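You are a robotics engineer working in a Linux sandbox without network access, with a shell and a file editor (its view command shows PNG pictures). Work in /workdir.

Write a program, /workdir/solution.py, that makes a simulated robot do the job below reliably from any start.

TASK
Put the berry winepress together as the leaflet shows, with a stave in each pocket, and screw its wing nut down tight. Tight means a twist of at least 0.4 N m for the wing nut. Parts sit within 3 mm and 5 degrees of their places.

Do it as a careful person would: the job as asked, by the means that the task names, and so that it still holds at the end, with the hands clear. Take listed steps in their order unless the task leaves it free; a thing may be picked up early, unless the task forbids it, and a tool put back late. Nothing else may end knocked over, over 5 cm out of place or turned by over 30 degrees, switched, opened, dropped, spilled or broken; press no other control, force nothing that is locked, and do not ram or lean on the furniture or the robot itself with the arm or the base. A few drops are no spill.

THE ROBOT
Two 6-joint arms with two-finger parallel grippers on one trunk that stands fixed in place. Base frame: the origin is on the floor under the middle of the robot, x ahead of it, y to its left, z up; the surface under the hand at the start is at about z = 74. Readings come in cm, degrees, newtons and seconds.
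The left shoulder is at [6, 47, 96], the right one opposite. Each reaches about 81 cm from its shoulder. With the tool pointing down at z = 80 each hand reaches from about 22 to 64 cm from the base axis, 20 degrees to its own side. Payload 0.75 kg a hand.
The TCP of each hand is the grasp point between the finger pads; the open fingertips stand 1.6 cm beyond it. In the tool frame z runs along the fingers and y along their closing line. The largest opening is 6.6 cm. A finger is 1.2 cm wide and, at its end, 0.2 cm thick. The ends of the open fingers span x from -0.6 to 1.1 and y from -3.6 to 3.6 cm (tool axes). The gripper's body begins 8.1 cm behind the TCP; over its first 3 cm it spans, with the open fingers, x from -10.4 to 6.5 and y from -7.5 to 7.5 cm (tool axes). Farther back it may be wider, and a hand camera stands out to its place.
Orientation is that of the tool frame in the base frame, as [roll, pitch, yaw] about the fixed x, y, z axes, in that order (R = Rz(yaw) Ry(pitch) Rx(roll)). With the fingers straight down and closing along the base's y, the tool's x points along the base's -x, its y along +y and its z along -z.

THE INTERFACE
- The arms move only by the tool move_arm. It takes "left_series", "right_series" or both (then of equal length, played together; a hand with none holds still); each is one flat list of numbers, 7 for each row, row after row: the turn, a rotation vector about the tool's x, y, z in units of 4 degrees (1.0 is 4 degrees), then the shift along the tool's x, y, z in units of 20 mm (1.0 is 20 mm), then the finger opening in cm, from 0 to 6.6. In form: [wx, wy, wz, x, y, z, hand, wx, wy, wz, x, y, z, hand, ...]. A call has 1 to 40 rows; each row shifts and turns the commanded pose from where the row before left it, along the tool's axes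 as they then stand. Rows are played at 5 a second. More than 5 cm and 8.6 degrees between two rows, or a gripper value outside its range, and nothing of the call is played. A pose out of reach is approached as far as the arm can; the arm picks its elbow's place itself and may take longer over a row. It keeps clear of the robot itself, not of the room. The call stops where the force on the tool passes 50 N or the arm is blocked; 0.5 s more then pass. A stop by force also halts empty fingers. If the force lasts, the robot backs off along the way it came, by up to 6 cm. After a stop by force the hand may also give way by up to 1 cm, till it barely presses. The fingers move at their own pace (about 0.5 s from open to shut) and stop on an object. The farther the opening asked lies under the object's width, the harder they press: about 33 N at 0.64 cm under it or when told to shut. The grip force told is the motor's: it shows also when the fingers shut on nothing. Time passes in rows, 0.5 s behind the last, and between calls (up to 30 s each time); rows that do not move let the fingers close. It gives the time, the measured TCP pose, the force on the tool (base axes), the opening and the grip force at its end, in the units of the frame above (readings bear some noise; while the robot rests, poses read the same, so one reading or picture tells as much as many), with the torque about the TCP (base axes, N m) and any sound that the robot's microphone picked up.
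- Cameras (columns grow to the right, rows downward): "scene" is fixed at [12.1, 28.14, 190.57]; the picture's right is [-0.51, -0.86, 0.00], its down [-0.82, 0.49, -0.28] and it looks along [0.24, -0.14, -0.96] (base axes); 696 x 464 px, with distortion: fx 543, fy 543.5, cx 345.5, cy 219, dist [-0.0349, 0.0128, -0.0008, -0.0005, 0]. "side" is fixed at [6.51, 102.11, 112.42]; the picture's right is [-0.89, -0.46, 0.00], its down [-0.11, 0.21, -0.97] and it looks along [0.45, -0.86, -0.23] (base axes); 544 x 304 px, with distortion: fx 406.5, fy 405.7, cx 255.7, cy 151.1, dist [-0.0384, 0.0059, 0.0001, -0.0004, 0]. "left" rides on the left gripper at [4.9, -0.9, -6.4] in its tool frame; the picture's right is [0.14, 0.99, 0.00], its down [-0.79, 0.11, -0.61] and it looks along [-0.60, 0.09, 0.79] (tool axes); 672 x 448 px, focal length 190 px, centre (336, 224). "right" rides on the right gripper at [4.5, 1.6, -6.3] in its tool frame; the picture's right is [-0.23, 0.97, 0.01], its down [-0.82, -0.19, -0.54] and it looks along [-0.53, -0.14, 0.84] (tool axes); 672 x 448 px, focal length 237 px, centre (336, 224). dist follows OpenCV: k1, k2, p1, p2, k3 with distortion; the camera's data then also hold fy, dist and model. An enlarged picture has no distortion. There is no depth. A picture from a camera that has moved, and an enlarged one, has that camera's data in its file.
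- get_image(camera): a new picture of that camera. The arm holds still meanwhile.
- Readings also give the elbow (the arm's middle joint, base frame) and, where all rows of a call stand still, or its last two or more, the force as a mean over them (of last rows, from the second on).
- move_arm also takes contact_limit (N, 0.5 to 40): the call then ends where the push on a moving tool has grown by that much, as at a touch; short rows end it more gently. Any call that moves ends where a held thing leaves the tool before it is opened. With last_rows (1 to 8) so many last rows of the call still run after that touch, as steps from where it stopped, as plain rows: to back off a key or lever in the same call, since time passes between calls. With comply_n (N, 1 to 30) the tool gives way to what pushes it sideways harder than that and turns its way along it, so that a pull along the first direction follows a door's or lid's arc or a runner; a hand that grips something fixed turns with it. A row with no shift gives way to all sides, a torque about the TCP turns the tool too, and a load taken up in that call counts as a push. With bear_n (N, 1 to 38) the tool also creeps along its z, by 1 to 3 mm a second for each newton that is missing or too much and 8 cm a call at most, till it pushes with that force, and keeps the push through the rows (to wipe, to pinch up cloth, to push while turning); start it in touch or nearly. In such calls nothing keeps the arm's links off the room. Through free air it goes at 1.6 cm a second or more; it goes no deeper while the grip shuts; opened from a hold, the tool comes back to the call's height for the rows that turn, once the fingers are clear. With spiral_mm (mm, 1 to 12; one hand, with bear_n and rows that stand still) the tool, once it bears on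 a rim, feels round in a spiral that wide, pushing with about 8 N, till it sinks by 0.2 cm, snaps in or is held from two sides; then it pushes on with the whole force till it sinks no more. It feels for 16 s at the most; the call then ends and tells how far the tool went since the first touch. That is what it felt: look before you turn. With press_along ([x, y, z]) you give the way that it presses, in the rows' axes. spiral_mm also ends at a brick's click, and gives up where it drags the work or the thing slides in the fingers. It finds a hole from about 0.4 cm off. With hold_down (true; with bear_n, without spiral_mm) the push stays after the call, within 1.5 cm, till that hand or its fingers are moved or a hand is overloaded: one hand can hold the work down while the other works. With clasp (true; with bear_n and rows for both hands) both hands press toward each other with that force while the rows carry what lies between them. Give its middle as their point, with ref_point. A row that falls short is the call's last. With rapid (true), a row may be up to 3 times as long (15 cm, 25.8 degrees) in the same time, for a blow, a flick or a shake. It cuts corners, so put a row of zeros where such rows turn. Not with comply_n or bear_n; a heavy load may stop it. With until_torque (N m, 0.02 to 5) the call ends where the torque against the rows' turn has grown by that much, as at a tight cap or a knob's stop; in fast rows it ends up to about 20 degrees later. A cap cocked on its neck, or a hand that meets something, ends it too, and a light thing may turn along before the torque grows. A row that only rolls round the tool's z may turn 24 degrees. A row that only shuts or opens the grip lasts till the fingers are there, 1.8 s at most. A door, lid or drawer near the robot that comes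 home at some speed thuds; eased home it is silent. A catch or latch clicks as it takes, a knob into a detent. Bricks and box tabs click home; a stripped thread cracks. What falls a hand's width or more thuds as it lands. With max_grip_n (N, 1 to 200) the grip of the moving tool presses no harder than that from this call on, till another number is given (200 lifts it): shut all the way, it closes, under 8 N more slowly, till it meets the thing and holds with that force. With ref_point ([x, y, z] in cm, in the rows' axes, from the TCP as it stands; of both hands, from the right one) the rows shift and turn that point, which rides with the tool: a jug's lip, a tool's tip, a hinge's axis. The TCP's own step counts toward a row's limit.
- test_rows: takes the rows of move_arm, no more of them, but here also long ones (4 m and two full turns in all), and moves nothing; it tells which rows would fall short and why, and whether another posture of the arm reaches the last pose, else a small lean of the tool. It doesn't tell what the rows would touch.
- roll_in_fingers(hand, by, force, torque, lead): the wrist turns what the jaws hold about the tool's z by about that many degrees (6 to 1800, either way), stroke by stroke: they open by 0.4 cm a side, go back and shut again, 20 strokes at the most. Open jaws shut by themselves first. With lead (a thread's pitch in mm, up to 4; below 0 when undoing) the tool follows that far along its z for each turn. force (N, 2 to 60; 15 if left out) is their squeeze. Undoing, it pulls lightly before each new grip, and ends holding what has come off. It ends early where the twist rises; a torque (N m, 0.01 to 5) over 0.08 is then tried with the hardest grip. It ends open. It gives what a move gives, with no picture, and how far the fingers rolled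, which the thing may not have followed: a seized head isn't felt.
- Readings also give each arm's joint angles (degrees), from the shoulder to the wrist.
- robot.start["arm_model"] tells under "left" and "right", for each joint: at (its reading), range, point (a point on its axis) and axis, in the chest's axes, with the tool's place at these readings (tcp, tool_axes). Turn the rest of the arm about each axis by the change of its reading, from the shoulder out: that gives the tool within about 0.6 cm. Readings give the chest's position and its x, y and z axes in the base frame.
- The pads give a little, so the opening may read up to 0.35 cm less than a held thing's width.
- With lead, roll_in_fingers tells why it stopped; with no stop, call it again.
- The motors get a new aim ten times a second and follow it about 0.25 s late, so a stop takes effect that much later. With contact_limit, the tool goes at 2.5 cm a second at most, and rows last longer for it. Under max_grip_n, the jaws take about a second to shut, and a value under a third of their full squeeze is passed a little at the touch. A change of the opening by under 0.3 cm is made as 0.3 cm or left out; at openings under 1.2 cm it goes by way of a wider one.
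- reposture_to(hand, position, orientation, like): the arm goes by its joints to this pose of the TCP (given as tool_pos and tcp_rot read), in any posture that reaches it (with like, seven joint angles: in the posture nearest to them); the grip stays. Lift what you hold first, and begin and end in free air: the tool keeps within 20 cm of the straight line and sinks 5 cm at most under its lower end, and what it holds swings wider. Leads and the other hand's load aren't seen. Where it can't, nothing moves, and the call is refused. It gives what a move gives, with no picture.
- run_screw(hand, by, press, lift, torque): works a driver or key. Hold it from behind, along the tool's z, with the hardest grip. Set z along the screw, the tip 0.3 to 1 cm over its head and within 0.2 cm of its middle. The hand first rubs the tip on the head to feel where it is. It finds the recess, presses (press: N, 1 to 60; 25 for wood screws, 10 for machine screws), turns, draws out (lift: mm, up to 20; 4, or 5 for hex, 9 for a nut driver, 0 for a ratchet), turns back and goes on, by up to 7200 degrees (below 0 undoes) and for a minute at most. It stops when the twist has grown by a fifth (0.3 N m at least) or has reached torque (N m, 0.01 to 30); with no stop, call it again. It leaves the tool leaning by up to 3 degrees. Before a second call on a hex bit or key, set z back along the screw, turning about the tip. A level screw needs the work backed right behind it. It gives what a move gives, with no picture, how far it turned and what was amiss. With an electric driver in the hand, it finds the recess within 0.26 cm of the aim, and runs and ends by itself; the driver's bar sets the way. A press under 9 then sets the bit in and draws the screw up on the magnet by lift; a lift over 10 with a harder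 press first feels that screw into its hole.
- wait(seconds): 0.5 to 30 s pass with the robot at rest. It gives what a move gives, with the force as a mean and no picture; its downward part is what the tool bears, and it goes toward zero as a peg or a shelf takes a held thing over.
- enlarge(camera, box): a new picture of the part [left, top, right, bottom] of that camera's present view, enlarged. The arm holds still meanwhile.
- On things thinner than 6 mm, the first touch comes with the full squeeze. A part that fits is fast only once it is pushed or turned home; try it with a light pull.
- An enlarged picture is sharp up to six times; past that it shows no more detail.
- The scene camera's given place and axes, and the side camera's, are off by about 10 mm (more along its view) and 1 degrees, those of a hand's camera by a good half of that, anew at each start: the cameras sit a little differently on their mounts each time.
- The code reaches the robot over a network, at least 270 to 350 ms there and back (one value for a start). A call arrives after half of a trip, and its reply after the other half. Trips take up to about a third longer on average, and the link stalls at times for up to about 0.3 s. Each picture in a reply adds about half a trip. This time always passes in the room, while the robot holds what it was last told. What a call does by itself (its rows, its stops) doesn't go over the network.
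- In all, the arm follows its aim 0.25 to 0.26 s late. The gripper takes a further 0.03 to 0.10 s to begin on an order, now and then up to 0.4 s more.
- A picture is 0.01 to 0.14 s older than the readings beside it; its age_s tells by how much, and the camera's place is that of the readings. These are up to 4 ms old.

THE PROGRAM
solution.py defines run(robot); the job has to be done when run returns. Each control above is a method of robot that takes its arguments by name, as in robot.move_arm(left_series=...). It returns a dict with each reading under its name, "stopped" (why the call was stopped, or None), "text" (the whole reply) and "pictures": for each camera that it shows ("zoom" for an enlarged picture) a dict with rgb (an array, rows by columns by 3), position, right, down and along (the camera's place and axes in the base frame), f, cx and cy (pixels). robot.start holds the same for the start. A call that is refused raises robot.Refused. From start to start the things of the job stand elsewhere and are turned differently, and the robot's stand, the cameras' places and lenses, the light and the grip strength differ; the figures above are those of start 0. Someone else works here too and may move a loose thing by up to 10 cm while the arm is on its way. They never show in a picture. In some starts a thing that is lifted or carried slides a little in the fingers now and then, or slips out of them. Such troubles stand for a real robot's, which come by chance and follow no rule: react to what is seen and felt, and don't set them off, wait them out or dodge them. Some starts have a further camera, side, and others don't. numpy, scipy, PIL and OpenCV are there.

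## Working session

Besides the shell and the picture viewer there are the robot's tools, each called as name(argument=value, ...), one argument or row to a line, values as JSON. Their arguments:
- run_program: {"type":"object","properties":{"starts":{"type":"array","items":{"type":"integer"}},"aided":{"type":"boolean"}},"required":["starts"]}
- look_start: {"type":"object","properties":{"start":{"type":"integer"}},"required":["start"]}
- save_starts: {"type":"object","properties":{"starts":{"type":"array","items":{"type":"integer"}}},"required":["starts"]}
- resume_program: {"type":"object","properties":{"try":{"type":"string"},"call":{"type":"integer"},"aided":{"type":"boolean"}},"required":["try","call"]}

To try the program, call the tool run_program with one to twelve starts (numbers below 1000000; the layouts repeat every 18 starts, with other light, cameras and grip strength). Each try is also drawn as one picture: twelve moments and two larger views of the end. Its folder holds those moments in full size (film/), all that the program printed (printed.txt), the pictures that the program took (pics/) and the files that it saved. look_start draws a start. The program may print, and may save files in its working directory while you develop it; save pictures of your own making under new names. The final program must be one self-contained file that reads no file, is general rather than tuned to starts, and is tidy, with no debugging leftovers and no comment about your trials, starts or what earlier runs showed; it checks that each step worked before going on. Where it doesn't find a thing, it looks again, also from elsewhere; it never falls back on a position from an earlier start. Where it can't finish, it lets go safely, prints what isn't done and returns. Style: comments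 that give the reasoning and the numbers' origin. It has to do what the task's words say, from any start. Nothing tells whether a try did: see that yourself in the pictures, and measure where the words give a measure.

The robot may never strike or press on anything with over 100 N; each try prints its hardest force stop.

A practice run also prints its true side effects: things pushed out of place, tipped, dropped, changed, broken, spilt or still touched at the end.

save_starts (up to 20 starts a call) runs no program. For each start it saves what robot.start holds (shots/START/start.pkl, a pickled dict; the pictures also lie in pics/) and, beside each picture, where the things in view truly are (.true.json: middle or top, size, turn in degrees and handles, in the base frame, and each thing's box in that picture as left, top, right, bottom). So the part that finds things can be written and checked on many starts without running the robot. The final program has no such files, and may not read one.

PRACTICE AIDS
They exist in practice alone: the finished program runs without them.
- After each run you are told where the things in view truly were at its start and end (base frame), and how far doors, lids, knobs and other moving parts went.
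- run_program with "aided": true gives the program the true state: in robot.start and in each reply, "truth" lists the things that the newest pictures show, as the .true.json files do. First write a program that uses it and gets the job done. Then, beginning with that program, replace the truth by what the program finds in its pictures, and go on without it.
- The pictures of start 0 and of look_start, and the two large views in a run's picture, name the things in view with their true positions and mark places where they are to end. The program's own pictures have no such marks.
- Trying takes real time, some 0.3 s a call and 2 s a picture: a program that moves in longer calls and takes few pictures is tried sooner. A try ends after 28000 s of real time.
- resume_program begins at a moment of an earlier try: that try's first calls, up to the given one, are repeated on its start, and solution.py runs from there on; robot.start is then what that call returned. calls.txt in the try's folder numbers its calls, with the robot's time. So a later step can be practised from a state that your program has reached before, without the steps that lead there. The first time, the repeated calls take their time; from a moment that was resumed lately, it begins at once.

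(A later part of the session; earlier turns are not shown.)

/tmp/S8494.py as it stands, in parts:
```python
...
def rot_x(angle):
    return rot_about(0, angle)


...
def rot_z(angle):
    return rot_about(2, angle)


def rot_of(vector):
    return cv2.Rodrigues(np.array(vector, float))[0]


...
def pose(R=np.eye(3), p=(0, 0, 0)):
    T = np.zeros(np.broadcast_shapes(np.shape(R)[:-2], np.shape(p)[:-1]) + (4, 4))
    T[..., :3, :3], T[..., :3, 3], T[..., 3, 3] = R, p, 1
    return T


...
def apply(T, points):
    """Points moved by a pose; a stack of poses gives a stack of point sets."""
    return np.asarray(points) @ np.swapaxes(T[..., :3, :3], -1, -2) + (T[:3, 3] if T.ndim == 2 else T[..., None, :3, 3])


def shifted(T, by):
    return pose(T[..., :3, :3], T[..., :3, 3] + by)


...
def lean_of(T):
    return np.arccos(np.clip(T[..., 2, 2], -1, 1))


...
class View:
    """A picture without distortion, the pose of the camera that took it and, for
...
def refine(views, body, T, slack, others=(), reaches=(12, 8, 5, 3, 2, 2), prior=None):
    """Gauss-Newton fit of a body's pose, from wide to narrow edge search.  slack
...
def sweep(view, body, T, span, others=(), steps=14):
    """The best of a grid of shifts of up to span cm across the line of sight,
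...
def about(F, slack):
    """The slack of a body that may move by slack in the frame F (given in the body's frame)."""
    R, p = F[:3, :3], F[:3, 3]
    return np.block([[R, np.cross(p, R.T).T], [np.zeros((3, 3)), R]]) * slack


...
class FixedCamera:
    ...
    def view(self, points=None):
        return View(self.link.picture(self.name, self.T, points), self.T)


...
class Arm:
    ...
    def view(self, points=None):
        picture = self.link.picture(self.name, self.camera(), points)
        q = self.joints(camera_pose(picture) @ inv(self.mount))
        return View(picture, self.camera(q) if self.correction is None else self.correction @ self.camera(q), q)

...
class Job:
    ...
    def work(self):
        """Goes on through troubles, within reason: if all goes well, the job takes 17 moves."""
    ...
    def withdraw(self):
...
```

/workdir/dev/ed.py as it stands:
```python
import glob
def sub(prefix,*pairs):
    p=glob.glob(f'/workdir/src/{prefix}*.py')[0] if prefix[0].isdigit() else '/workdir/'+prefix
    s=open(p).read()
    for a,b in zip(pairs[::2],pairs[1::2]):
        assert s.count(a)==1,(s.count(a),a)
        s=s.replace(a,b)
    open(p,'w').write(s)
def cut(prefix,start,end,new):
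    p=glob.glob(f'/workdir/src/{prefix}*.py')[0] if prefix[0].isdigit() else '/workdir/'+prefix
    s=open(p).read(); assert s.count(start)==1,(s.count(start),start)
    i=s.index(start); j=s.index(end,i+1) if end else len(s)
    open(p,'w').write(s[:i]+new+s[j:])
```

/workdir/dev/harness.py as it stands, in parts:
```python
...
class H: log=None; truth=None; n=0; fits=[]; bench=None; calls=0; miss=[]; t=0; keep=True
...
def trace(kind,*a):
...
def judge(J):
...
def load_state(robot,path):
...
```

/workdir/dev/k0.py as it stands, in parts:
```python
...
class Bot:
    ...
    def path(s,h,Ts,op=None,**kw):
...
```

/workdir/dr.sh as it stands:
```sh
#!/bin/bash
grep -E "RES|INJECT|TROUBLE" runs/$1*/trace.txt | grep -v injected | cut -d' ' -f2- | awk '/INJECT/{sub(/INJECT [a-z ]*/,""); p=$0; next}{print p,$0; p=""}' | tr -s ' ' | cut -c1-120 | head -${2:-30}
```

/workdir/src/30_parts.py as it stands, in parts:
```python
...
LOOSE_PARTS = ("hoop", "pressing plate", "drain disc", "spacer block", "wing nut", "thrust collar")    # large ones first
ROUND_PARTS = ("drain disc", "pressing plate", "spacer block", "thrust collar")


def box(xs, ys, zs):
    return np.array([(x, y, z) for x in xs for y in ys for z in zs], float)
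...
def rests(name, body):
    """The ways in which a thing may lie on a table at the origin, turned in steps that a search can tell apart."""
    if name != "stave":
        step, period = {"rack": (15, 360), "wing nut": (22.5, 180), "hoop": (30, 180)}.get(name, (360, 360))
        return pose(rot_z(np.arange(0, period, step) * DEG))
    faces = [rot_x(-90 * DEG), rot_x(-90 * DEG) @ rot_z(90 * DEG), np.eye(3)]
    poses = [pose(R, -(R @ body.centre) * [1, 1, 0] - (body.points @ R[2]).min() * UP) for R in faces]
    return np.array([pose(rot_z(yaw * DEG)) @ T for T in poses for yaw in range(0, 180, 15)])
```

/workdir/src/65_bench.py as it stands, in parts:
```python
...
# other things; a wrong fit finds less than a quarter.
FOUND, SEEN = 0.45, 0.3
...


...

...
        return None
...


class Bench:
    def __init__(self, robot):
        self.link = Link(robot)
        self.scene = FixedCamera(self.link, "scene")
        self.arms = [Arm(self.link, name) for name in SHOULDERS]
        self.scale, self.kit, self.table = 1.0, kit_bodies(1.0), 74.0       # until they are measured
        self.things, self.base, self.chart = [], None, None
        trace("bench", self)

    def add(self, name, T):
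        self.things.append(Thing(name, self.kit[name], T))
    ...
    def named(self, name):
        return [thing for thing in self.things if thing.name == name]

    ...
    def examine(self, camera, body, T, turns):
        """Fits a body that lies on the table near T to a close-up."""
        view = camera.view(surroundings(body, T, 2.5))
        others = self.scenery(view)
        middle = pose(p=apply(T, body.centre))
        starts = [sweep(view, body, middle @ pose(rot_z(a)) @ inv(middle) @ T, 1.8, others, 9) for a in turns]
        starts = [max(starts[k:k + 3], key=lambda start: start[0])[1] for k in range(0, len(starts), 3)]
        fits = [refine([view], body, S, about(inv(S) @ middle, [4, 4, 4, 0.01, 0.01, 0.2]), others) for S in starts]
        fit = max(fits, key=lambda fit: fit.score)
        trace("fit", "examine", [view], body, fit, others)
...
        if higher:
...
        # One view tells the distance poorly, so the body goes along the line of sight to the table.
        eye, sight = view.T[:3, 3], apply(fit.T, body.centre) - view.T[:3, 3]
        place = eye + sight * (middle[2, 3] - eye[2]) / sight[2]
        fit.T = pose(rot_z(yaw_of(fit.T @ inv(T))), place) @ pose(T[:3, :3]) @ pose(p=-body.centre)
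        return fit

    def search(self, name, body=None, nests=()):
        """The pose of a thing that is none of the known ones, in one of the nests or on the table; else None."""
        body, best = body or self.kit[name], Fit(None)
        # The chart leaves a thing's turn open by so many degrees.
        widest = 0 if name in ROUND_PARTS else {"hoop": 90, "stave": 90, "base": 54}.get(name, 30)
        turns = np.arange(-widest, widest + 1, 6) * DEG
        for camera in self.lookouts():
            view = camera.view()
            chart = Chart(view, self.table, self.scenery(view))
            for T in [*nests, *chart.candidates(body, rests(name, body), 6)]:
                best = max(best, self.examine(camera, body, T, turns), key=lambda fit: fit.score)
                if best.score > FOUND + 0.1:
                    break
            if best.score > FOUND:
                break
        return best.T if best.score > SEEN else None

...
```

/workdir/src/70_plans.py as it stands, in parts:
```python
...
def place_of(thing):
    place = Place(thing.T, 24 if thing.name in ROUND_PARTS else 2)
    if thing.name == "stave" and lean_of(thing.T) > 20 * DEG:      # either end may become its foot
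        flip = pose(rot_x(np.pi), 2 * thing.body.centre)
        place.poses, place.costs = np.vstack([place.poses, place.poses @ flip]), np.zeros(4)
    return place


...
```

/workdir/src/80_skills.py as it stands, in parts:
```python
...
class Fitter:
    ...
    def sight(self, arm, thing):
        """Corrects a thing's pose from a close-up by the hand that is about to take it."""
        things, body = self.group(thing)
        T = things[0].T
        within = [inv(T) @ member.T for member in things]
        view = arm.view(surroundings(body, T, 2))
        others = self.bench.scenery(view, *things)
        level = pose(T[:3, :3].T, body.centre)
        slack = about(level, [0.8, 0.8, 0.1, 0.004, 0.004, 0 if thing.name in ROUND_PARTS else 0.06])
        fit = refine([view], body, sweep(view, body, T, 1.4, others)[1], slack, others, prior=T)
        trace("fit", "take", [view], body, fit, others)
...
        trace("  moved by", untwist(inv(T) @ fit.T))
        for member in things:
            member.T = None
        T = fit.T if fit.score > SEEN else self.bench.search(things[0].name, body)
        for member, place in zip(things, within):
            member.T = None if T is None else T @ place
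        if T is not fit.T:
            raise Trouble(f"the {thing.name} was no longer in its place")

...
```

resume_program(
  try="038_start33",
  call=386,
  aided=true,
)

```text
start 33: the program ran to its end; ended at 1636 s after 351 calls; force stops 0; side effects: none; picture: runs/046_start33/film.png
truly, at the start (base frame, cm): stave middle [34.5, 15.9, 78.5], turned -91.0 degrees; stave middle [34.3, 11.7, 78.5], turned -90.0 degrees; stave middle [34.2, 7.5, 78.5], turned 88.0 degrees; stave middle [34.0, 3.3, 78.5], turned 88.0 degrees; stave middle [33.8, -0.9, 78.5], turned 88.0 degrees; stave middle [31.9, -27.6, 78.5], turned -98.0 degrees; stave middle [31.3, -31.8, 78.5], turned 82.0 degrees; stave middle [30.7, -36.0, 78.5], turned 82.0 degrees; stave middle [30.2, -40.1, 78.5], turned 82.0 degrees; stave middle [29.6, -44.3, 78.5], turned 82.0 degrees; drain disc middle [47.7, 17.6, 74.4], turned 43.0 degrees; pressing plate middle [42.2, -25.9, 75.4], turned 179.0 degrees; spacer block middle [56.0, -20.3, 74.8], turned -4.0 degrees; thrust collar middle [54.2, -46.0, 74.1], turned -56.0 degrees; hoop middle [27.1, -12.7, 75.4], turned -24.0 degrees; wing nut middle [65.3, -45.4, 75.3], turned 20.0 degrees
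truly, at the end (base frame, cm): stave middle [50.9, -6.5, 81.3], turned -38.0 degrees; stave middle [52.7, -12.5, 81.3], turned -110.0 degrees; stave middle [44.5, -14.9, 81.3], turned -38.0 degrees; stave middle [44.8, -6.3, 81.3], turned 34.0 degrees; stave middle [42.6, -12.1, 81.3], turned 106.0 degrees; stave middle [47.5, -15.9, 81.3], turned -2.0 degrees; stave middle [42.8, -8.9, 81.3], turned -109.0 degrees; stave middle [50.7, -15.0, 81.3], turned -147.0 degrees; stave middle [47.9, -5.4, 81.3], turned 178.0 degrees; stave middle [52.8, -9.2, 81.3], turned -74.0 degrees; drain disc middle [47.7, -10.7, 80.3], turned 86.0 degrees; pressing plate middle [54.2, -22.9, 76.9], turned 129.0 degrees; spacer block middle [53.3, -17.3, 74.8], turned -151.0 degrees; thrust collar middle [59.7, -30.7, 75.2], turned 110.0 degrees; hoop middle [26.8, -5.7, 76.6], turned -38.0 degrees; wing nut middle [64.1, -28.7, 75.0], turned -7.0 degrees
```

```bash
cd /workdir && ./dr.sh 046
```

```text
[31.4 -9.76 85.03] RES 399 hoop [ 29. -10.8] h -0.0 tilt 0 [ 0.04 -0.3 0.04]
[ 44.97 -22.21 87.57] RES 421 pressing plate [ 48.2 -24.7] h -0.0 tilt 0 [-0. -0.42 0.04]
[ 55.53 -18.38 91.94] RES 447 spacer block [ 53.5 -19.1] h -0.1 tilt 180 [-0.01 -0.45 0.11]
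[ 56.25 -36.6 83.99] RES 472 thrust collar [ 56.5 -38.5] h -0.1 tilt 0 [-0.14 -0.41 0.07]
[ 61.92 -29.46 86.98] RES 495 wing nut [ 64.1 -28.7] h -0.3 tilt 133 None
[31.57 -9.27 88.46] RES 564 hoop [ 30.1 -10. ] h -0.0 tilt 0 [ 0.07 -0.31 0.04]
[ 49.58 -22.98 90.42] RES 586 pressing plate [ 54.2 -22.9] h 1.5 tilt 23 None
[ 57.54 -33.77 82.7 ] RES 658 thrust collar [ 59.7 -30.7] h 1.0 tilt 90 [ 0.91 -0.14 -1.03]
[31.47 -8.76 88.73] RES 729 hoop [26.8 -5.7] h 1.2 tilt 12 [ 0.29 -0.17 -1.16]
```

```bash
cd /workdir && grep -c "def perch" src/65_bench.py; python - <<'E'
import sys; sys.path.insert(0,'dev')
from ed import *
sub('65','''

class Bench:''','''

def perched(view, body, fit, others):
    """A clearly better fit for a body that has fallen onto something and lies higher or aslant; else None.
    With its edge on a rack or on another part, it lies some 1.3 cm higher and leans by 10 to 30 degrees."""
    if fit.score > FOUND + 0.15 or body.radius > TRAY_RADIUS:       # racks and the base do not fall
        return None
    centre, eye, fits = apply(fit.T, body.centre), view.T[:3, 3], []
    raised = centre + 1.3 * (eye - centre) / (eye - centre)[2]
    slack = about(pose(p=body.centre), [1, 1, 1, 0.3, 0.3, 0.2])
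    for axis in [0 * UP, *rot_z(np.arange(0, 360, 45) * DEG)[:, 0]]:
        T = sweep(view, body, pose(rot_of(18 * DEG * axis), raised) @ shifted(fit.T, -centre), 2, others, 9)[1]
        fits.append(refine([view], body, T, slack, others, NEAR))
    best = max(fits, key=lambda fit: fit.score)
    trace("fit", "perched", [view], body, best, others)
    return best if best.score > max(fit.score, FOUND - 0.05) + 0.15 else None


class Bench:''','''FOUND, SEEN = 0.45, 0.3
''','''FOUND, SEEN = 0.45, 0.3
NEAR = (24, 16, 12, 8, 5, 3, 2, 2)      # how far to look for edges in close-ups, in pixels
''','''        # One view tells the distance poorly''','''        higher = perched(view, body, fit, others)
        if higher:
            return higher
        # One view tells the distance poorly''')
sub('80','''NEAR = (24, 16, 12, 8, 5, 3, 2, 2)      # how far to look for edges in a hand camera's close-ups, in pixels

''','','''        trace("  moved by"''','''        fit = perched(view, body, fit, others) or fit
        trace("  moved by"''')
E
cat > dev/t_72.py <<'E'
from harness import *
import re,glob
dv.trace=lambda *a:None
for run,lo,hi in (('046_start33',586,612),('046_start33',658,668),('046_start33',729,740),('045_start34',569,580),('045_start34',780,800)):
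    n=0
    for l in open(f'/workdir/runs/{run}/trace.txt'):
        m=re.match(r'\[(\d+)\] +fit (\d+) (examine|take) (.*?) (\d\.\d\d)',l)
        if m and lo<int(m[1])<hi and n<4:
            n+=1; d=pickle.load(open(f'/workdir/runs/{run}/fits/{int(m[2]):03d}.pkl','rb')); v=View(*d['views'][0]); t0=time.time()
            f=perched(v,d['body'],Fit(d['T'],float(m[5])),d['others'])
            print(run[:3],*m.groups()[1:],d['T'][:3,3].round(1),f and ('%.2f lean %.0f'%(f.score,lean_of(f.T)/DEG),apply(f.T,d['body'].centre).round(1).tolist()),'%.0fs'%(time.time()-t0))
E
cd dev && python t_72.py
```

```text
0
046 62 examine pressing plate 0.16 [47.2 -9.9 80.7] None 1s
046 63 examine pressing plate 0.08 [70.9 56.3 73.8] None 0s
046 64 examine pressing plate 0.06 [63.8 55.1 72.9] None 0s
046 65 examine pressing plate 0.21 [ 54.2 -22.9  74.9] ('0.83 lean 23', [54.1, -23.3, 77.1]) 0s
046 99 examine thrust collar 0.05 [ 47.8 -11.   88.1] None 0s
046 100 examine thrust collar 0.15 [ 59.7 -31.7  73.4] None 0s
046 101 examine thrust collar 0.16 [82.8 50.7 73.4] None 0s
046 102 examine thrust collar 0.05 [72.  53.4 73.8] None 0s
046 136 examine hoop 0.21 [ 47.7 -11.2  83.5] None 1s
046 137 examine hoop 0.59 [26.8 -5.9 75.1] ('0.75 lean 12', [26.8, -6.0, 76.9]) 0s
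045 26 examine hoop 0.13 [53.3 -1.3 83.2] None 1s
045 27 examine hoop 0.47 [ 58.8 -15.   76.1] None 0s
045 28 examine hoop 0.09 [75.  -8.4 74.9] None 0s
045 29 examine hoop 0.20 [85.1 34.1 74.4] None 0s
045 117 examine hoop 0.46 [ 58.8 -15.   76.1] None 0s
045 118 examine hoop 0.09 [74.8 -8.4 75.1] None 0s
045 119 examine hoop 0.19 [84.9 34.  74.7] None 0s
045 120 examine hoop 0.05 [85.6 43.5 74.8] None 0s
```

```bash
cd /workdir && python - <<'E'
import sys; sys.path.insert(0,'dev')
from ed import *
cut('30','''    if name != "stave":
        step''',None,'''    step, period = {"rack": (15, 360), "wing nut": (22.5, 180), "hoop": (30, 180), "stave": (15, 180)}.get(name, (1, 1))
    poses = list(pose(rot_z(np.arange(0, period, step) * DEG)))
    for roll in FALLEN.get(name, ()):
        R = rot_x(-90 * DEG) @ rot_z(roll * DEG)
        T = pose(R, -(R @ body.centre) * [1, 1, 0] - (body.points @ R[2]).min() * UP)
        poses += list(pose(rot_z(np.arange(0, 180, 15) * DEG)) @ T)
    return poses
''')
sub('30','''"spacer block", "thrust collar")

''','''"spacer block", "thrust collar")
FALLEN = {"stave": (0, 90), "spacer block": (0,), "thrust collar": (0,)}    # the sides that a part may lie on

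''')
sub('70','''    if thing.name == "stave" and lean_of(thing.T) > 20 * DEG:      # either''','''    if thing.name in FALLEN and lean_of(thing.T) > 45 * DEG:      # either''','np.zeros(4)','np.tile(place.costs, 2)')
sub('65','''        widest = 0 if name in ROUND_PARTS else {"hoop": 90, "stave": 90, "base": 54}.get(name, 30)
        turns = np.arange(-widest, widest + 1, 6) * DEG
''','''        widest = {"rack": 30, "wing nut": 30, "base": 54}.get(name, 90)
''','''                best = max(best, self.examine''','''                turns = [0] if name in ROUND_PARTS and lean_of(T) < DEG else np.arange(-widest, widest + 1, 6) * DEG
                best = max(best, self.examine''')
sub('80','0 if thing.name in ROUND_PARTS else 0.06','0.06')
E
cat > solution.py <<'E'
import sys; sys.path.insert(0,'/workdir/dev')
from harness import *
@guarded
def run(robot):
    load_state(robot,'/workdir/runs/046_start33/states/729.pkl'); b=H.bench
    for t in b.things:
        if t.name in list(STACK)[2:]: t.T=None
    b.named('wing nut')[0].T=pose(p=(64.1,-29,b.table))
    J=Job(b); J.tight=True; J.nut.on_spindle=lambda:True
    J.work(); J.withdraw(); judge(J)
E
```

```text
(no output)
```

resume_program(
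  try="046_start33",
  call=729,
  aided=true,
)

```text
start 33: the program ran to its end; ended at 2005 s after 189 calls; force stops 0; side effects: none; picture: runs/047_start33/film.png
truly, at the start (base frame, cm): stave middle [34.5, 15.9, 78.5], turned -91.0 degrees; stave middle [34.3, 11.7, 78.5], turned -90.0 degrees; stave middle [34.2, 7.5, 78.5], turned 88.0 degrees; stave middle [34.0, 3.3, 78.5], turned 88.0 degrees; stave middle [33.8, -0.9, 78.5], turned 88.0 degrees; stave middle [31.9, -27.6, 78.5], turned -98.0 degrees; stave middle [31.3, -31.8, 78.5], turned 82.0 degrees; stave middle [30.7, -36.0, 78.5], turned 82.0 degrees; stave middle [30.2, -40.1, 78.5], turned 82.0 degrees; stave middle [29.6, -44.3, 78.5], turned 82.0 degrees; drain disc middle [47.7, 17.6, 74.4], turned 43.0 degrees; pressing plate middle [42.2, -25.9, 75.4], turned 179.0 degrees; spacer block middle [56.0, -20.3, 74.8], turned -4.0 degrees; thrust collar middle [54.2, -46.0, 74.1], turned -56.0 degrees; hoop middle [27.1, -12.7, 75.4], turned -24.0 degrees; wing nut middle [65.3, -45.4, 75.3], turned 20.0 degrees
truly, at the end (base frame, cm): 
A step did not work: the spacer block was no longer in its place.
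A step did not work: no hand can bring the spacer block to its place.
A step did not work: no hand can bring the spacer block to its place.
A step did not work: no hand can bring the spacer block to its place.
A step did not work: no hand can bring the spacer block to its place.
A step did not work: no hand can bring the spacer block to its place.
A step did not work: no hand can bring the spacer block to its place.
A step did not work: no hand can bring the spacer block to its place.
```

```bash
cd /workdir && grep -E "PLAN|TROUBLE|gripped|sits|take|END|(perched|examine) [a-z ]* 0\.[4-9]" runs/047*/trace.txt | cut -c1-100 | head -40
```

```text
[761]   fit 15 examine hoop 0.59 472 [26.84 -5.91 75.11] yaw 50.5 lean 0.2 sd [0.06 0.06 0.26]
[761]   fit 16 perched hoop 0.75 472 [27.09 -5.73 75.06] yaw 51.4 lean 11.9 sd [0.05 0.05 0.19]
[764]   fit 20 perched pressing plate 0.81 314 [ 54.02 -22.58  75.22] yaw -0.0 lean 23.2 sd [0.15 0.
[787]   fit 52 perched spacer block 0.55 159 [48.95 51.81 77.09] yaw 10.8 lean 74.0 sd [0.59 0.67 0.
[791]   fit 55 examine thrust collar 0.86 107 [ 60.2  -30.91  75.4 ] yaw 109.4 lean 90.0 sd [0.45 1.
[791] PLAN hoop 0 2.6 right (180, 0, 0, 0.5, 0) 
[797]   fit 57 take hoop 0.46 348 [27.09 -5.73 75.02] yaw -128.3 lean 11.9 sd [0.05 0.04 0.08]
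[797]   fit 58 perched hoop 0.65 349 [27.13 -5.85 74.84] yaw -127.6 lean 13.1 sd [0.06 0.05 0.08]
[801]   gripped 0.55 0.53 [0.04 0.03 0.04]
[820]   sits [ 0.13 -0.05 -0.05  0.11  0.3  -0.  ]
[820] PLAN pressing plate 0 1.2 right (0, 24, 0, 3.8, 0) 
[822]   fit 63 take pressing plate 0.77 286 [ 54.   -22.6   75.22] yaw -59.9 lean 23.2 sd [0.04 0.04
[826]   gripped 3.67 3.79 [-0.07 -0.02  0.08]
[850]   sits [-0.08 -0.02 -0.02  0.22  0.26 -0.  ]
[850] PLAN spacer block 0 3.4 left (0, 48, 0, 5.5, 0) 
[856]   fit 69 take spacer block 0.07 120 [49.09 52.03 77.09] yaw 85.4 lean 74.0 sd [0.1  0.13 0.05]
[856]   fit 70 perched spacer block 0.61 157 [47.81 52.93 78.86] yaw 85.0 lean 89.8 sd [0.48 0.25 0.
[856] PLAN spacer block 0 3.6 left (0, 48, 0, 5.5, 0) 
[858]   fit 71 take spacer block 0.23 135 [47.79 51.39 78.86] yaw 85.1 lean 89.8 sd [0.1  0.17 0.05]
[900]   fit 121 examine spacer block 0.56 108 [ 53.23 -17.7   76.35] yaw 124.0 lean 90.0 sd [0.06 0.
[900]   fit 122 perched spacer block 0.48 125 [ 52.4  -18.24  77.51] yaw 139.9 lean 93.4 sd [0.14 0.
[900] TROUBLE the spacer block was no longer in its place
[902] PLAN spacer block 0 inf left (0, 0, 0, 5.5, 0) 
[902] TROUBLE no hand can bring the spacer block to its place
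[904] PLAN spacer block 0 inf left (0, 0, 0, 5.5, 0) 
[904] TROUBLE no hand can bring the spacer block to its place
[906] PLAN spacer block 0 inf left (0, 0, 0, 5.5, 0) 
[906] TROUBLE no hand can bring the spacer block to its place
[908] PLAN spacer block 0 inf left (0, 0, 0, 5.5, 0) 
[908] TROUBLE no hand can bring the spacer block to its place
[910] PLAN spacer block 0 inf left (0, 0, 0, 5.5, 0) 
[910] TROUBLE no hand can bring the spacer block to its place
[912] PLAN spacer block 0 inf left (0, 0, 0, 5.5, 0) 
[912] TROUBLE no hand can bring the spacer block to its place
[914] PLAN spacer block 0 inf left (0, 0, 0, 5.5, 0) 
[914] TROUBLE no hand can bring the spacer block to its place
[918] END t 2004.8 ['spacer block', 'thrust collar'] 16 [-0.1   0.42 -0.09] ['pressing plate 15.23 2
```

```bash
cd /workdir && wc -l src/* && cat src/65_bench.py
```

```text
  105 src/10_geometry.py
  140 src/20_solids.py
  128 src/30_parts.py
  168 src/40_vision.py
   85 src/45_search.py
   68 src/50_kinematics.py
  215 src/55_arm.py
   52 src/60_world.py
  258 src/65_bench.py
  139 src/70_plans.py
  223 src/80_skills.py
  129 src/85_nut.py
  204 src/90_run.py
 1914 total
# --------------------------------------------------------------------------
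# The bench: what stands where, and how the arms get about.
# --------------------------------------------------------------------------

FOLDED = np.array([0, -55, 125, 0, 95, 0]) * DEG     # an arm drawn up over its shoulder, out of the pictures
BERTH = 1.6         # the room that a travelling hand keeps; it strays 1 cm from its way at most

# A thing shows 60 to 90 % of its edges against the table, and half of them against
# other things; a wrong fit finds less than a quarter.
FOUND, SEEN = 0.45, 0.3
NEAR = (24, 16, 12, 8, 5, 3, 2, 2)      # how far to look for edges in close-ups, in pixels


def surroundings(body, T, margin):
    """The corners of a box round a body, for a camera to frame."""
    return apply(T, box(*zip(body.points.min(0) - margin, body.points.max(0) + margin)))


def perched(view, body, fit, others):
    """A clearly better fit for a body that has fallen onto something and lies higher or aslant; else None.
    With its edge on a rack or on another part, it lies some 1.3 cm higher and leans by 10 to 30 degrees."""
    if fit.score > FOUND + 0.15 or body.radius > TRAY_RADIUS:       # racks and the base do not fall
        return None
    centre, eye, fits = apply(fit.T, body.centre), view.T[:3, 3], []
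    raised = centre + 1.3 * (eye - centre) / (eye - centre)[2]
    slack = about(pose(p=body.centre), [1, 1, 1, 0.3, 0.3, 0.2])
    for axis in [0 * UP, *rot_z(np.arange(0, 360, 45) * DEG)[:, 0]]:
        T = sweep(view, body, pose(rot_of(18 * DEG * axis), raised) @ shifted(fit.T, -centre), 2, others, 9)[1]
        fits.append(refine([view], body, T, slack, others, NEAR))
    best = max(fits, key=lambda fit: fit.score)
    trace("fit", "perched", [view], body, best, others)
    return best if best.score > max(fit.score, FOUND - 0.05) + 0.15 else None


class Bench:
    def __init__(self, robot):
        self.link = Link(robot)
        self.scene = FixedCamera(self.link, "scene")
        self.arms = [Arm(self.link, name) for name in SHOULDERS]
        self.scale, self.kit, self.table = 1.0, kit_bodies(1.0), 74.0       # until they are measured
        self.things, self.base, self.chart = [], None, None
        trace("bench", self)

    def add(self, name, T):
        self.things.append(Thing(name, self.kit[name], T))
        return self.things[-1]

    def named(self, name):
        return [thing for thing in self.things if thing.name == name]

    def other(self, arm):
        return self.arms[arm is self.arms[0]]

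    def standing(self, *without):
        """The things whose place is known and that no hand holds."""
        absent = [*without] + [arm.load for arm in self.arms]
        return [thing for thing in self.things if thing.T is not None and thing not in absent]

    def relief(self, margin, *without):
        return Relief(self.standing(*without), self.table, margin)

    def scenery(self, view, *without):
        """All that may hide a thing from a view, or lie behind it."""
        bodies = [(thing.body, thing.T) for thing in self.standing(*without)]
        for arm in self.arms:
            own = norm(arm.camera()[:3, 3] - view.T[:3, 3]) < 3
            bodies += arm.hand.bodies(arm.tool(), arm.width())[int(own):]
            if arm.load not in (None, *without):
                bodies.append((arm.load.body, arm.tool() @ arm.hold))
        return bodies

    def travel(self, arm, q, margin=BERTH):
        """Goes to a posture by the joints, over the lowest arch that keeps the margin from everything."""
        if norm(q - arm.goal) < 0.1 * DEG:
            return
        relief, points, ways = self.relief(margin), arm.points(), []
        for lift, tuck in ((0, 0), (5, 0), (10, 0), (15, 10), (20, 0), (30, 25), (35, 10), (50, 40), (70, 60)):
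            ends = [np.clip(end + np.array([0, -lift, tuck, 0, 0, 0]) * DEG, LOWEST, HIGHEST) for end in (arm.goal, q)]
            corners = [arm.goal, *ends, q]
            # 2.5 degrees of the big joints move the hand by 3 cm a row.
            way = np.vstack([np.linspace(a, b, int(norm((b - a) / DEG / [2.5, 2.5, 4, 8, 8, 8])) + 2)[1:]
                             for a, b in zip(corners, corners[1:])])
            depths = np.maximum(relief.depth(arm.tool(way), points) + margin, 0)
            ways.append((depths.sum(), way))
            if not depths.any():
                break
        crowding, way = min(ways, key=lambda w: w[0])
        trace("travel", arm, crowding, len(ways), len(way))
        if not arm.anchored:
            arm.anchor()
        arm.trim[:] = 0
        arm.follow(way)

    def fold(self):
        for arm in self.arms:
            self.travel(arm, FOLDED)

    def spots(self, thing):
        """Free places on the table for a thing, spread over the room between the robot and
        the press.  They have 1.5 cm of room all round, and 3.5 cm where that is to be had."""
        places = self.chart.places
        free = cv2.medianBlur(self.chart.top.astype(np.uint8), 5)
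        free[self.relief(CELL).depth(pose(p=places), [0.1 * UP]) > 0] = 0
        room = cv2.distanceTransform(free, cv2.DIST_L2, 5) * Chart.STEP - norm(thing.body.points[:, :2]).max()
        grid, cramped = places[room > 1.5], 4 * np.maximum(3.5 - room[room > 1.5], 0)
        wishes = box((32, 46), (-40, -20, -8, 0, 8, 20, 40), [self.table])
        spots = grid[np.unique((norm(grid - wishes[:, None]) + cramped).argmin(1))]
        if thing.name in ROUND_PARTS:
            return [Place(pose(p=spot), 24) for spot in spots]
        return [Place(pose(rot_z(yaw * DEG), spot), 2) for spot in spots for yaw in range(0, 180, 30)]

    # ---- finding things ----------------------------------------------------

    def lookouts(self):
        """The cameras to search with: the scene camera, then each hand's from two places high over the table."""
        self.fold()
        yield self.scene
        for arm, place in product(self.arms, ([28, 14, 112], [30, 42, 112])):
            self.travel(self.other(arm), FOLDED)
            place = place * np.sign(arm.shoulder)
            heading = bearing(place - arm.shoulder) / 2
            self.travel(arm, arm.posture(pose(rot_z(heading) @ rot_y(165 * DEG), place)))
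            arm.fingers(WIDE)
            yield arm

    def examine(self, camera, body, T, turns):
        """Fits a body that lies on the table near T to a close-up."""
        view = camera.view(surroundings(body, T, 2.5))
        others = self.scenery(view)
        middle = pose(p=apply(T, body.centre))
        starts = [sweep(view, body, middle @ pose(rot_z(a)) @ inv(middle) @ T, 1.8, others, 9) for a in turns]
        starts = [max(starts[k:k + 3], key=lambda start: start[0])[1] for k in range(0, len(starts), 3)]
        fits = [refine([view], body, S, about(inv(S) @ middle, [4, 4, 4, 0.01, 0.01, 0.2]), others) for S in starts]
        fit = max(fits, key=lambda fit: fit.score)
        trace("fit", "examine", [view], body, fit, others)
        higher = perched(view, body, fit, others)
        if higher:
            return higher
        # One view tells the distance poorly, so the body goes along the line of sight to the table.
        eye, sight = view.T[:3, 3], apply(fit.T, body.centre) - view.T[:3, 3]
        place = eye + sight * (middle[2, 3] - eye[2]) / sight[2]
        fit.T = pose(rot_z(yaw_of(fit.T @ inv(T))), place) @ pose(T[:3, :3]) @ pose(p=-body.centre)
        return fit

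    def search(self, name, body=None, nests=()):
        """The pose of a thing that is none of the known ones, in one of the nests or on the table; else None."""
        body, best = body or self.kit[name], Fit(None)
        # The chart leaves a thing's turn open by so many degrees.
        widest = {"rack": 30, "wing nut": 30, "base": 54}.get(name, 90)
        for camera in self.lookouts():
            view = camera.view()
            chart = Chart(view, self.table, self.scenery(view))
            for T in [*nests, *chart.candidates(body, rests(name, body), 6)]:
                turns = [0] if name in ROUND_PARTS and lean_of(T) < DEG else np.arange(-widest, widest + 1, 6) * DEG
                best = max(best, self.examine(camera, body, T, turns), key=lambda fit: fit.score)
                if best.score > FOUND + 0.1:
                    break
            if best.score > FOUND:
                break
        return best.T if best.score > SEEN else None

    def survey(self):
        """Finds everything.  A loose part that is not found now is searched again at its turn."""
        self.fold()
        self.things = []
        leaflet = self.add("leaflet", Chart(self.scene.view(), self.table).leaflet())
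        self.base = self.add("base", self.search("base"))
        if self.base.T is None:
            raise Trouble("the base of the press is not to be seen")
        self.calibrate()
        self.add("spout", self.base.T)
        view = self.scene.view()
        leaflet.T = Chart(view, self.table).leaflet()
        slots = slot_poses(self.scale)
        for _ in range(2):
            rack = self.add("rack", self.search("rack", loaded_rack_body(self.scale, slots)))
            for slot in slots:
                self.add("stave", None if rack.T is None else rack.T @ slot)
        for name in LOOSE_PARTS:
            self.add(name, self.search(name))
        self.chart = Chart(view, self.table, [(thing.body, thing.T) for thing in self.standing()])

    # ---- calibration -------------------------------------------------------

    def viewpoints(self, arm, count):
        """Postures, as unlike as can be, from which the hand's camera sees the base past the fingers."""
        spread = np.random.default_rng(0).uniform(-1, 1, (6, 30000))
        target = apply(self.base.T, DECK * UP)
        heading = bearing(target - arm.shoulder)
        R = rot_z(heading + 70 * DEG * spread[0]) @ rot_y((152 + 28 * spread[1]) * DEG) @ rot_z(np.pi * spread[2])
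        # Every part is lower than the spindle; 5 cm above it leaves room for what the readings may err.
        T = pose(R, target + (spread[3:].T * [13, 16, 4] + [-9, 0, 22]) @ rot_z(heading).T)
        sight = (inv(T @ arm.mount) @ np.r_[target, 1])[:, :3]
        x, y = sight[:, :2].T / np.maximum(sight[:, 2], 1e-3)
        T = T[(leeway(arm.posture(T)) > 10 * DEG) & (np.abs(x) < 0.6) & (np.abs(y + 0.42) < 0.27)][:500]
        points = arm.hand.points(WIDE)[::3]
        clear = (self.relief(7).depth(T, points) < -4) & (apply(T, points)[..., 2].min(1) > self.table + 19)
        postures = arm.posture(T[clear])
        unlike = norm((postures[:, None] - postures) / postures.std(0))
        chosen = [0]
        while len(chosen) < count:
            chosen.append(unlike[chosen].min(0).argmax())
        return sorted(postures[chosen], key=lambda q: q[5])

    def sight_base(self, arm):
        """The joint angles, and the base's pose in the frame of the hand's camera."""
        body = self.base.body
        view = arm.view(surroundings(body, self.base.T, 2))
        others = self.scenery(view, self.base)
        sight = self.base.T[:3, 3] - view.T[:3, 3]
        starts = [sweep(view, body, shifted(self.base.T, share * sight), 5.5, others, 17) for share in (-0.1, 0, 0.1)]
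        T = max(starts, key=lambda start: start[0])[1]
        fit = refine([view], body, T, [1.5, 1.5, 1.5, 0.08, 0.08, 0.1], others, (20, 16, 12, 8, 8, 5, 5, 3, 2, 2))
        trace("fit", "calib", [view], body, fit, others)
        return (arm, view.q, inv(view.T) @ fit.T) if fit.score > FOUND else None

    def calibrate(self):
        """The readings err by several degrees.  Views of the bolted base from many
        postures give the errors of both arms, the base's pose and the kit's size."""
        sightings = []
        for arm in self.arms:
            for q in self.viewpoints(arm, 12):
                self.travel(arm, q, 4)
                sightings.append(self.sight_base(arm))
            self.fold()
        sightings = [sighting for sighting in sightings if sighting]
        if any(sum(sighting[0] is arm for sighting in sightings) < 7 for arm in self.arms):
            raise Trouble("the hands' cameras do not make out the base")
        # What the errors may be: the offsets grow toward the light wrist, the mount is off by 0.6 cm and degrees.
        usual = np.tile(np.r_[0.01, 0.02, 0.02, 0.04, 0.04, 0.05, np.repeat([0.6, 0.01, 0.2, 0.005], 3)], 2)

        def misfit(x):
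            self.arms[0].errors, self.arms[1].errors = x[5:].reshape(2, -1)
            deck = pose(rot_z(x[3]), x[:3] + DECK * UP)
            seen = [arm.camera(q) @ pose(T[:3, :3], x[4] * T[:3, 3]) @ pose(p=DECK * UP) for arm, q, T in sightings]
            gaps = untwist(inv(deck) @ seen) / np.repeat([0.02, 0.06 * DEG], 3)      # the scatter of a good view
            return np.r_[(gaps / (1 + (norm(gaps)[:, None] / 6) ** 2) ** 0.25).ravel(), x[5:] / usual]

        x = least_squares(misfit, np.r_[self.base.T[:3, 3], yaw_of(self.base.T), 1, np.zeros(36)], x_scale="jac").x
        left_over = np.median(np.abs(misfit(x)[:-36]))
        trace("calibrated", x, left_over, len(sightings))
        if left_over > 3:
            raise Trouble("the views of the base do not agree")
        self.scale, self.table, self.base.T = x[4], x[2], pose(rot_z(x[3]), x[:3])
        self.kit = kit_bodies(self.scale)
        for thing in self.things:
            thing.body = self.kit[thing.name]
        self.scene.T = self.correction(self.scene, 5) @ self.scene.T

    def correction(self, camera, span):
        """The motion, of span cm at most, that makes a camera see the base where it was surveyed."""
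        body, T = self.base.body, self.base.T
        view = camera.view(surroundings(body, T, span))
        others = self.scenery(view, self.base)
        slack = about(inv(T) @ view.T, np.repeat([span / 4, span / 250], 3))
        fit = refine([view], body, sweep(view, body, T, span, others)[1], slack, others, prior=T)
        trace("fit", "anchor", [view], body, fit, others)
        return T @ inv(fit.T) if fit.score > SEEN else np.eye(4)
```

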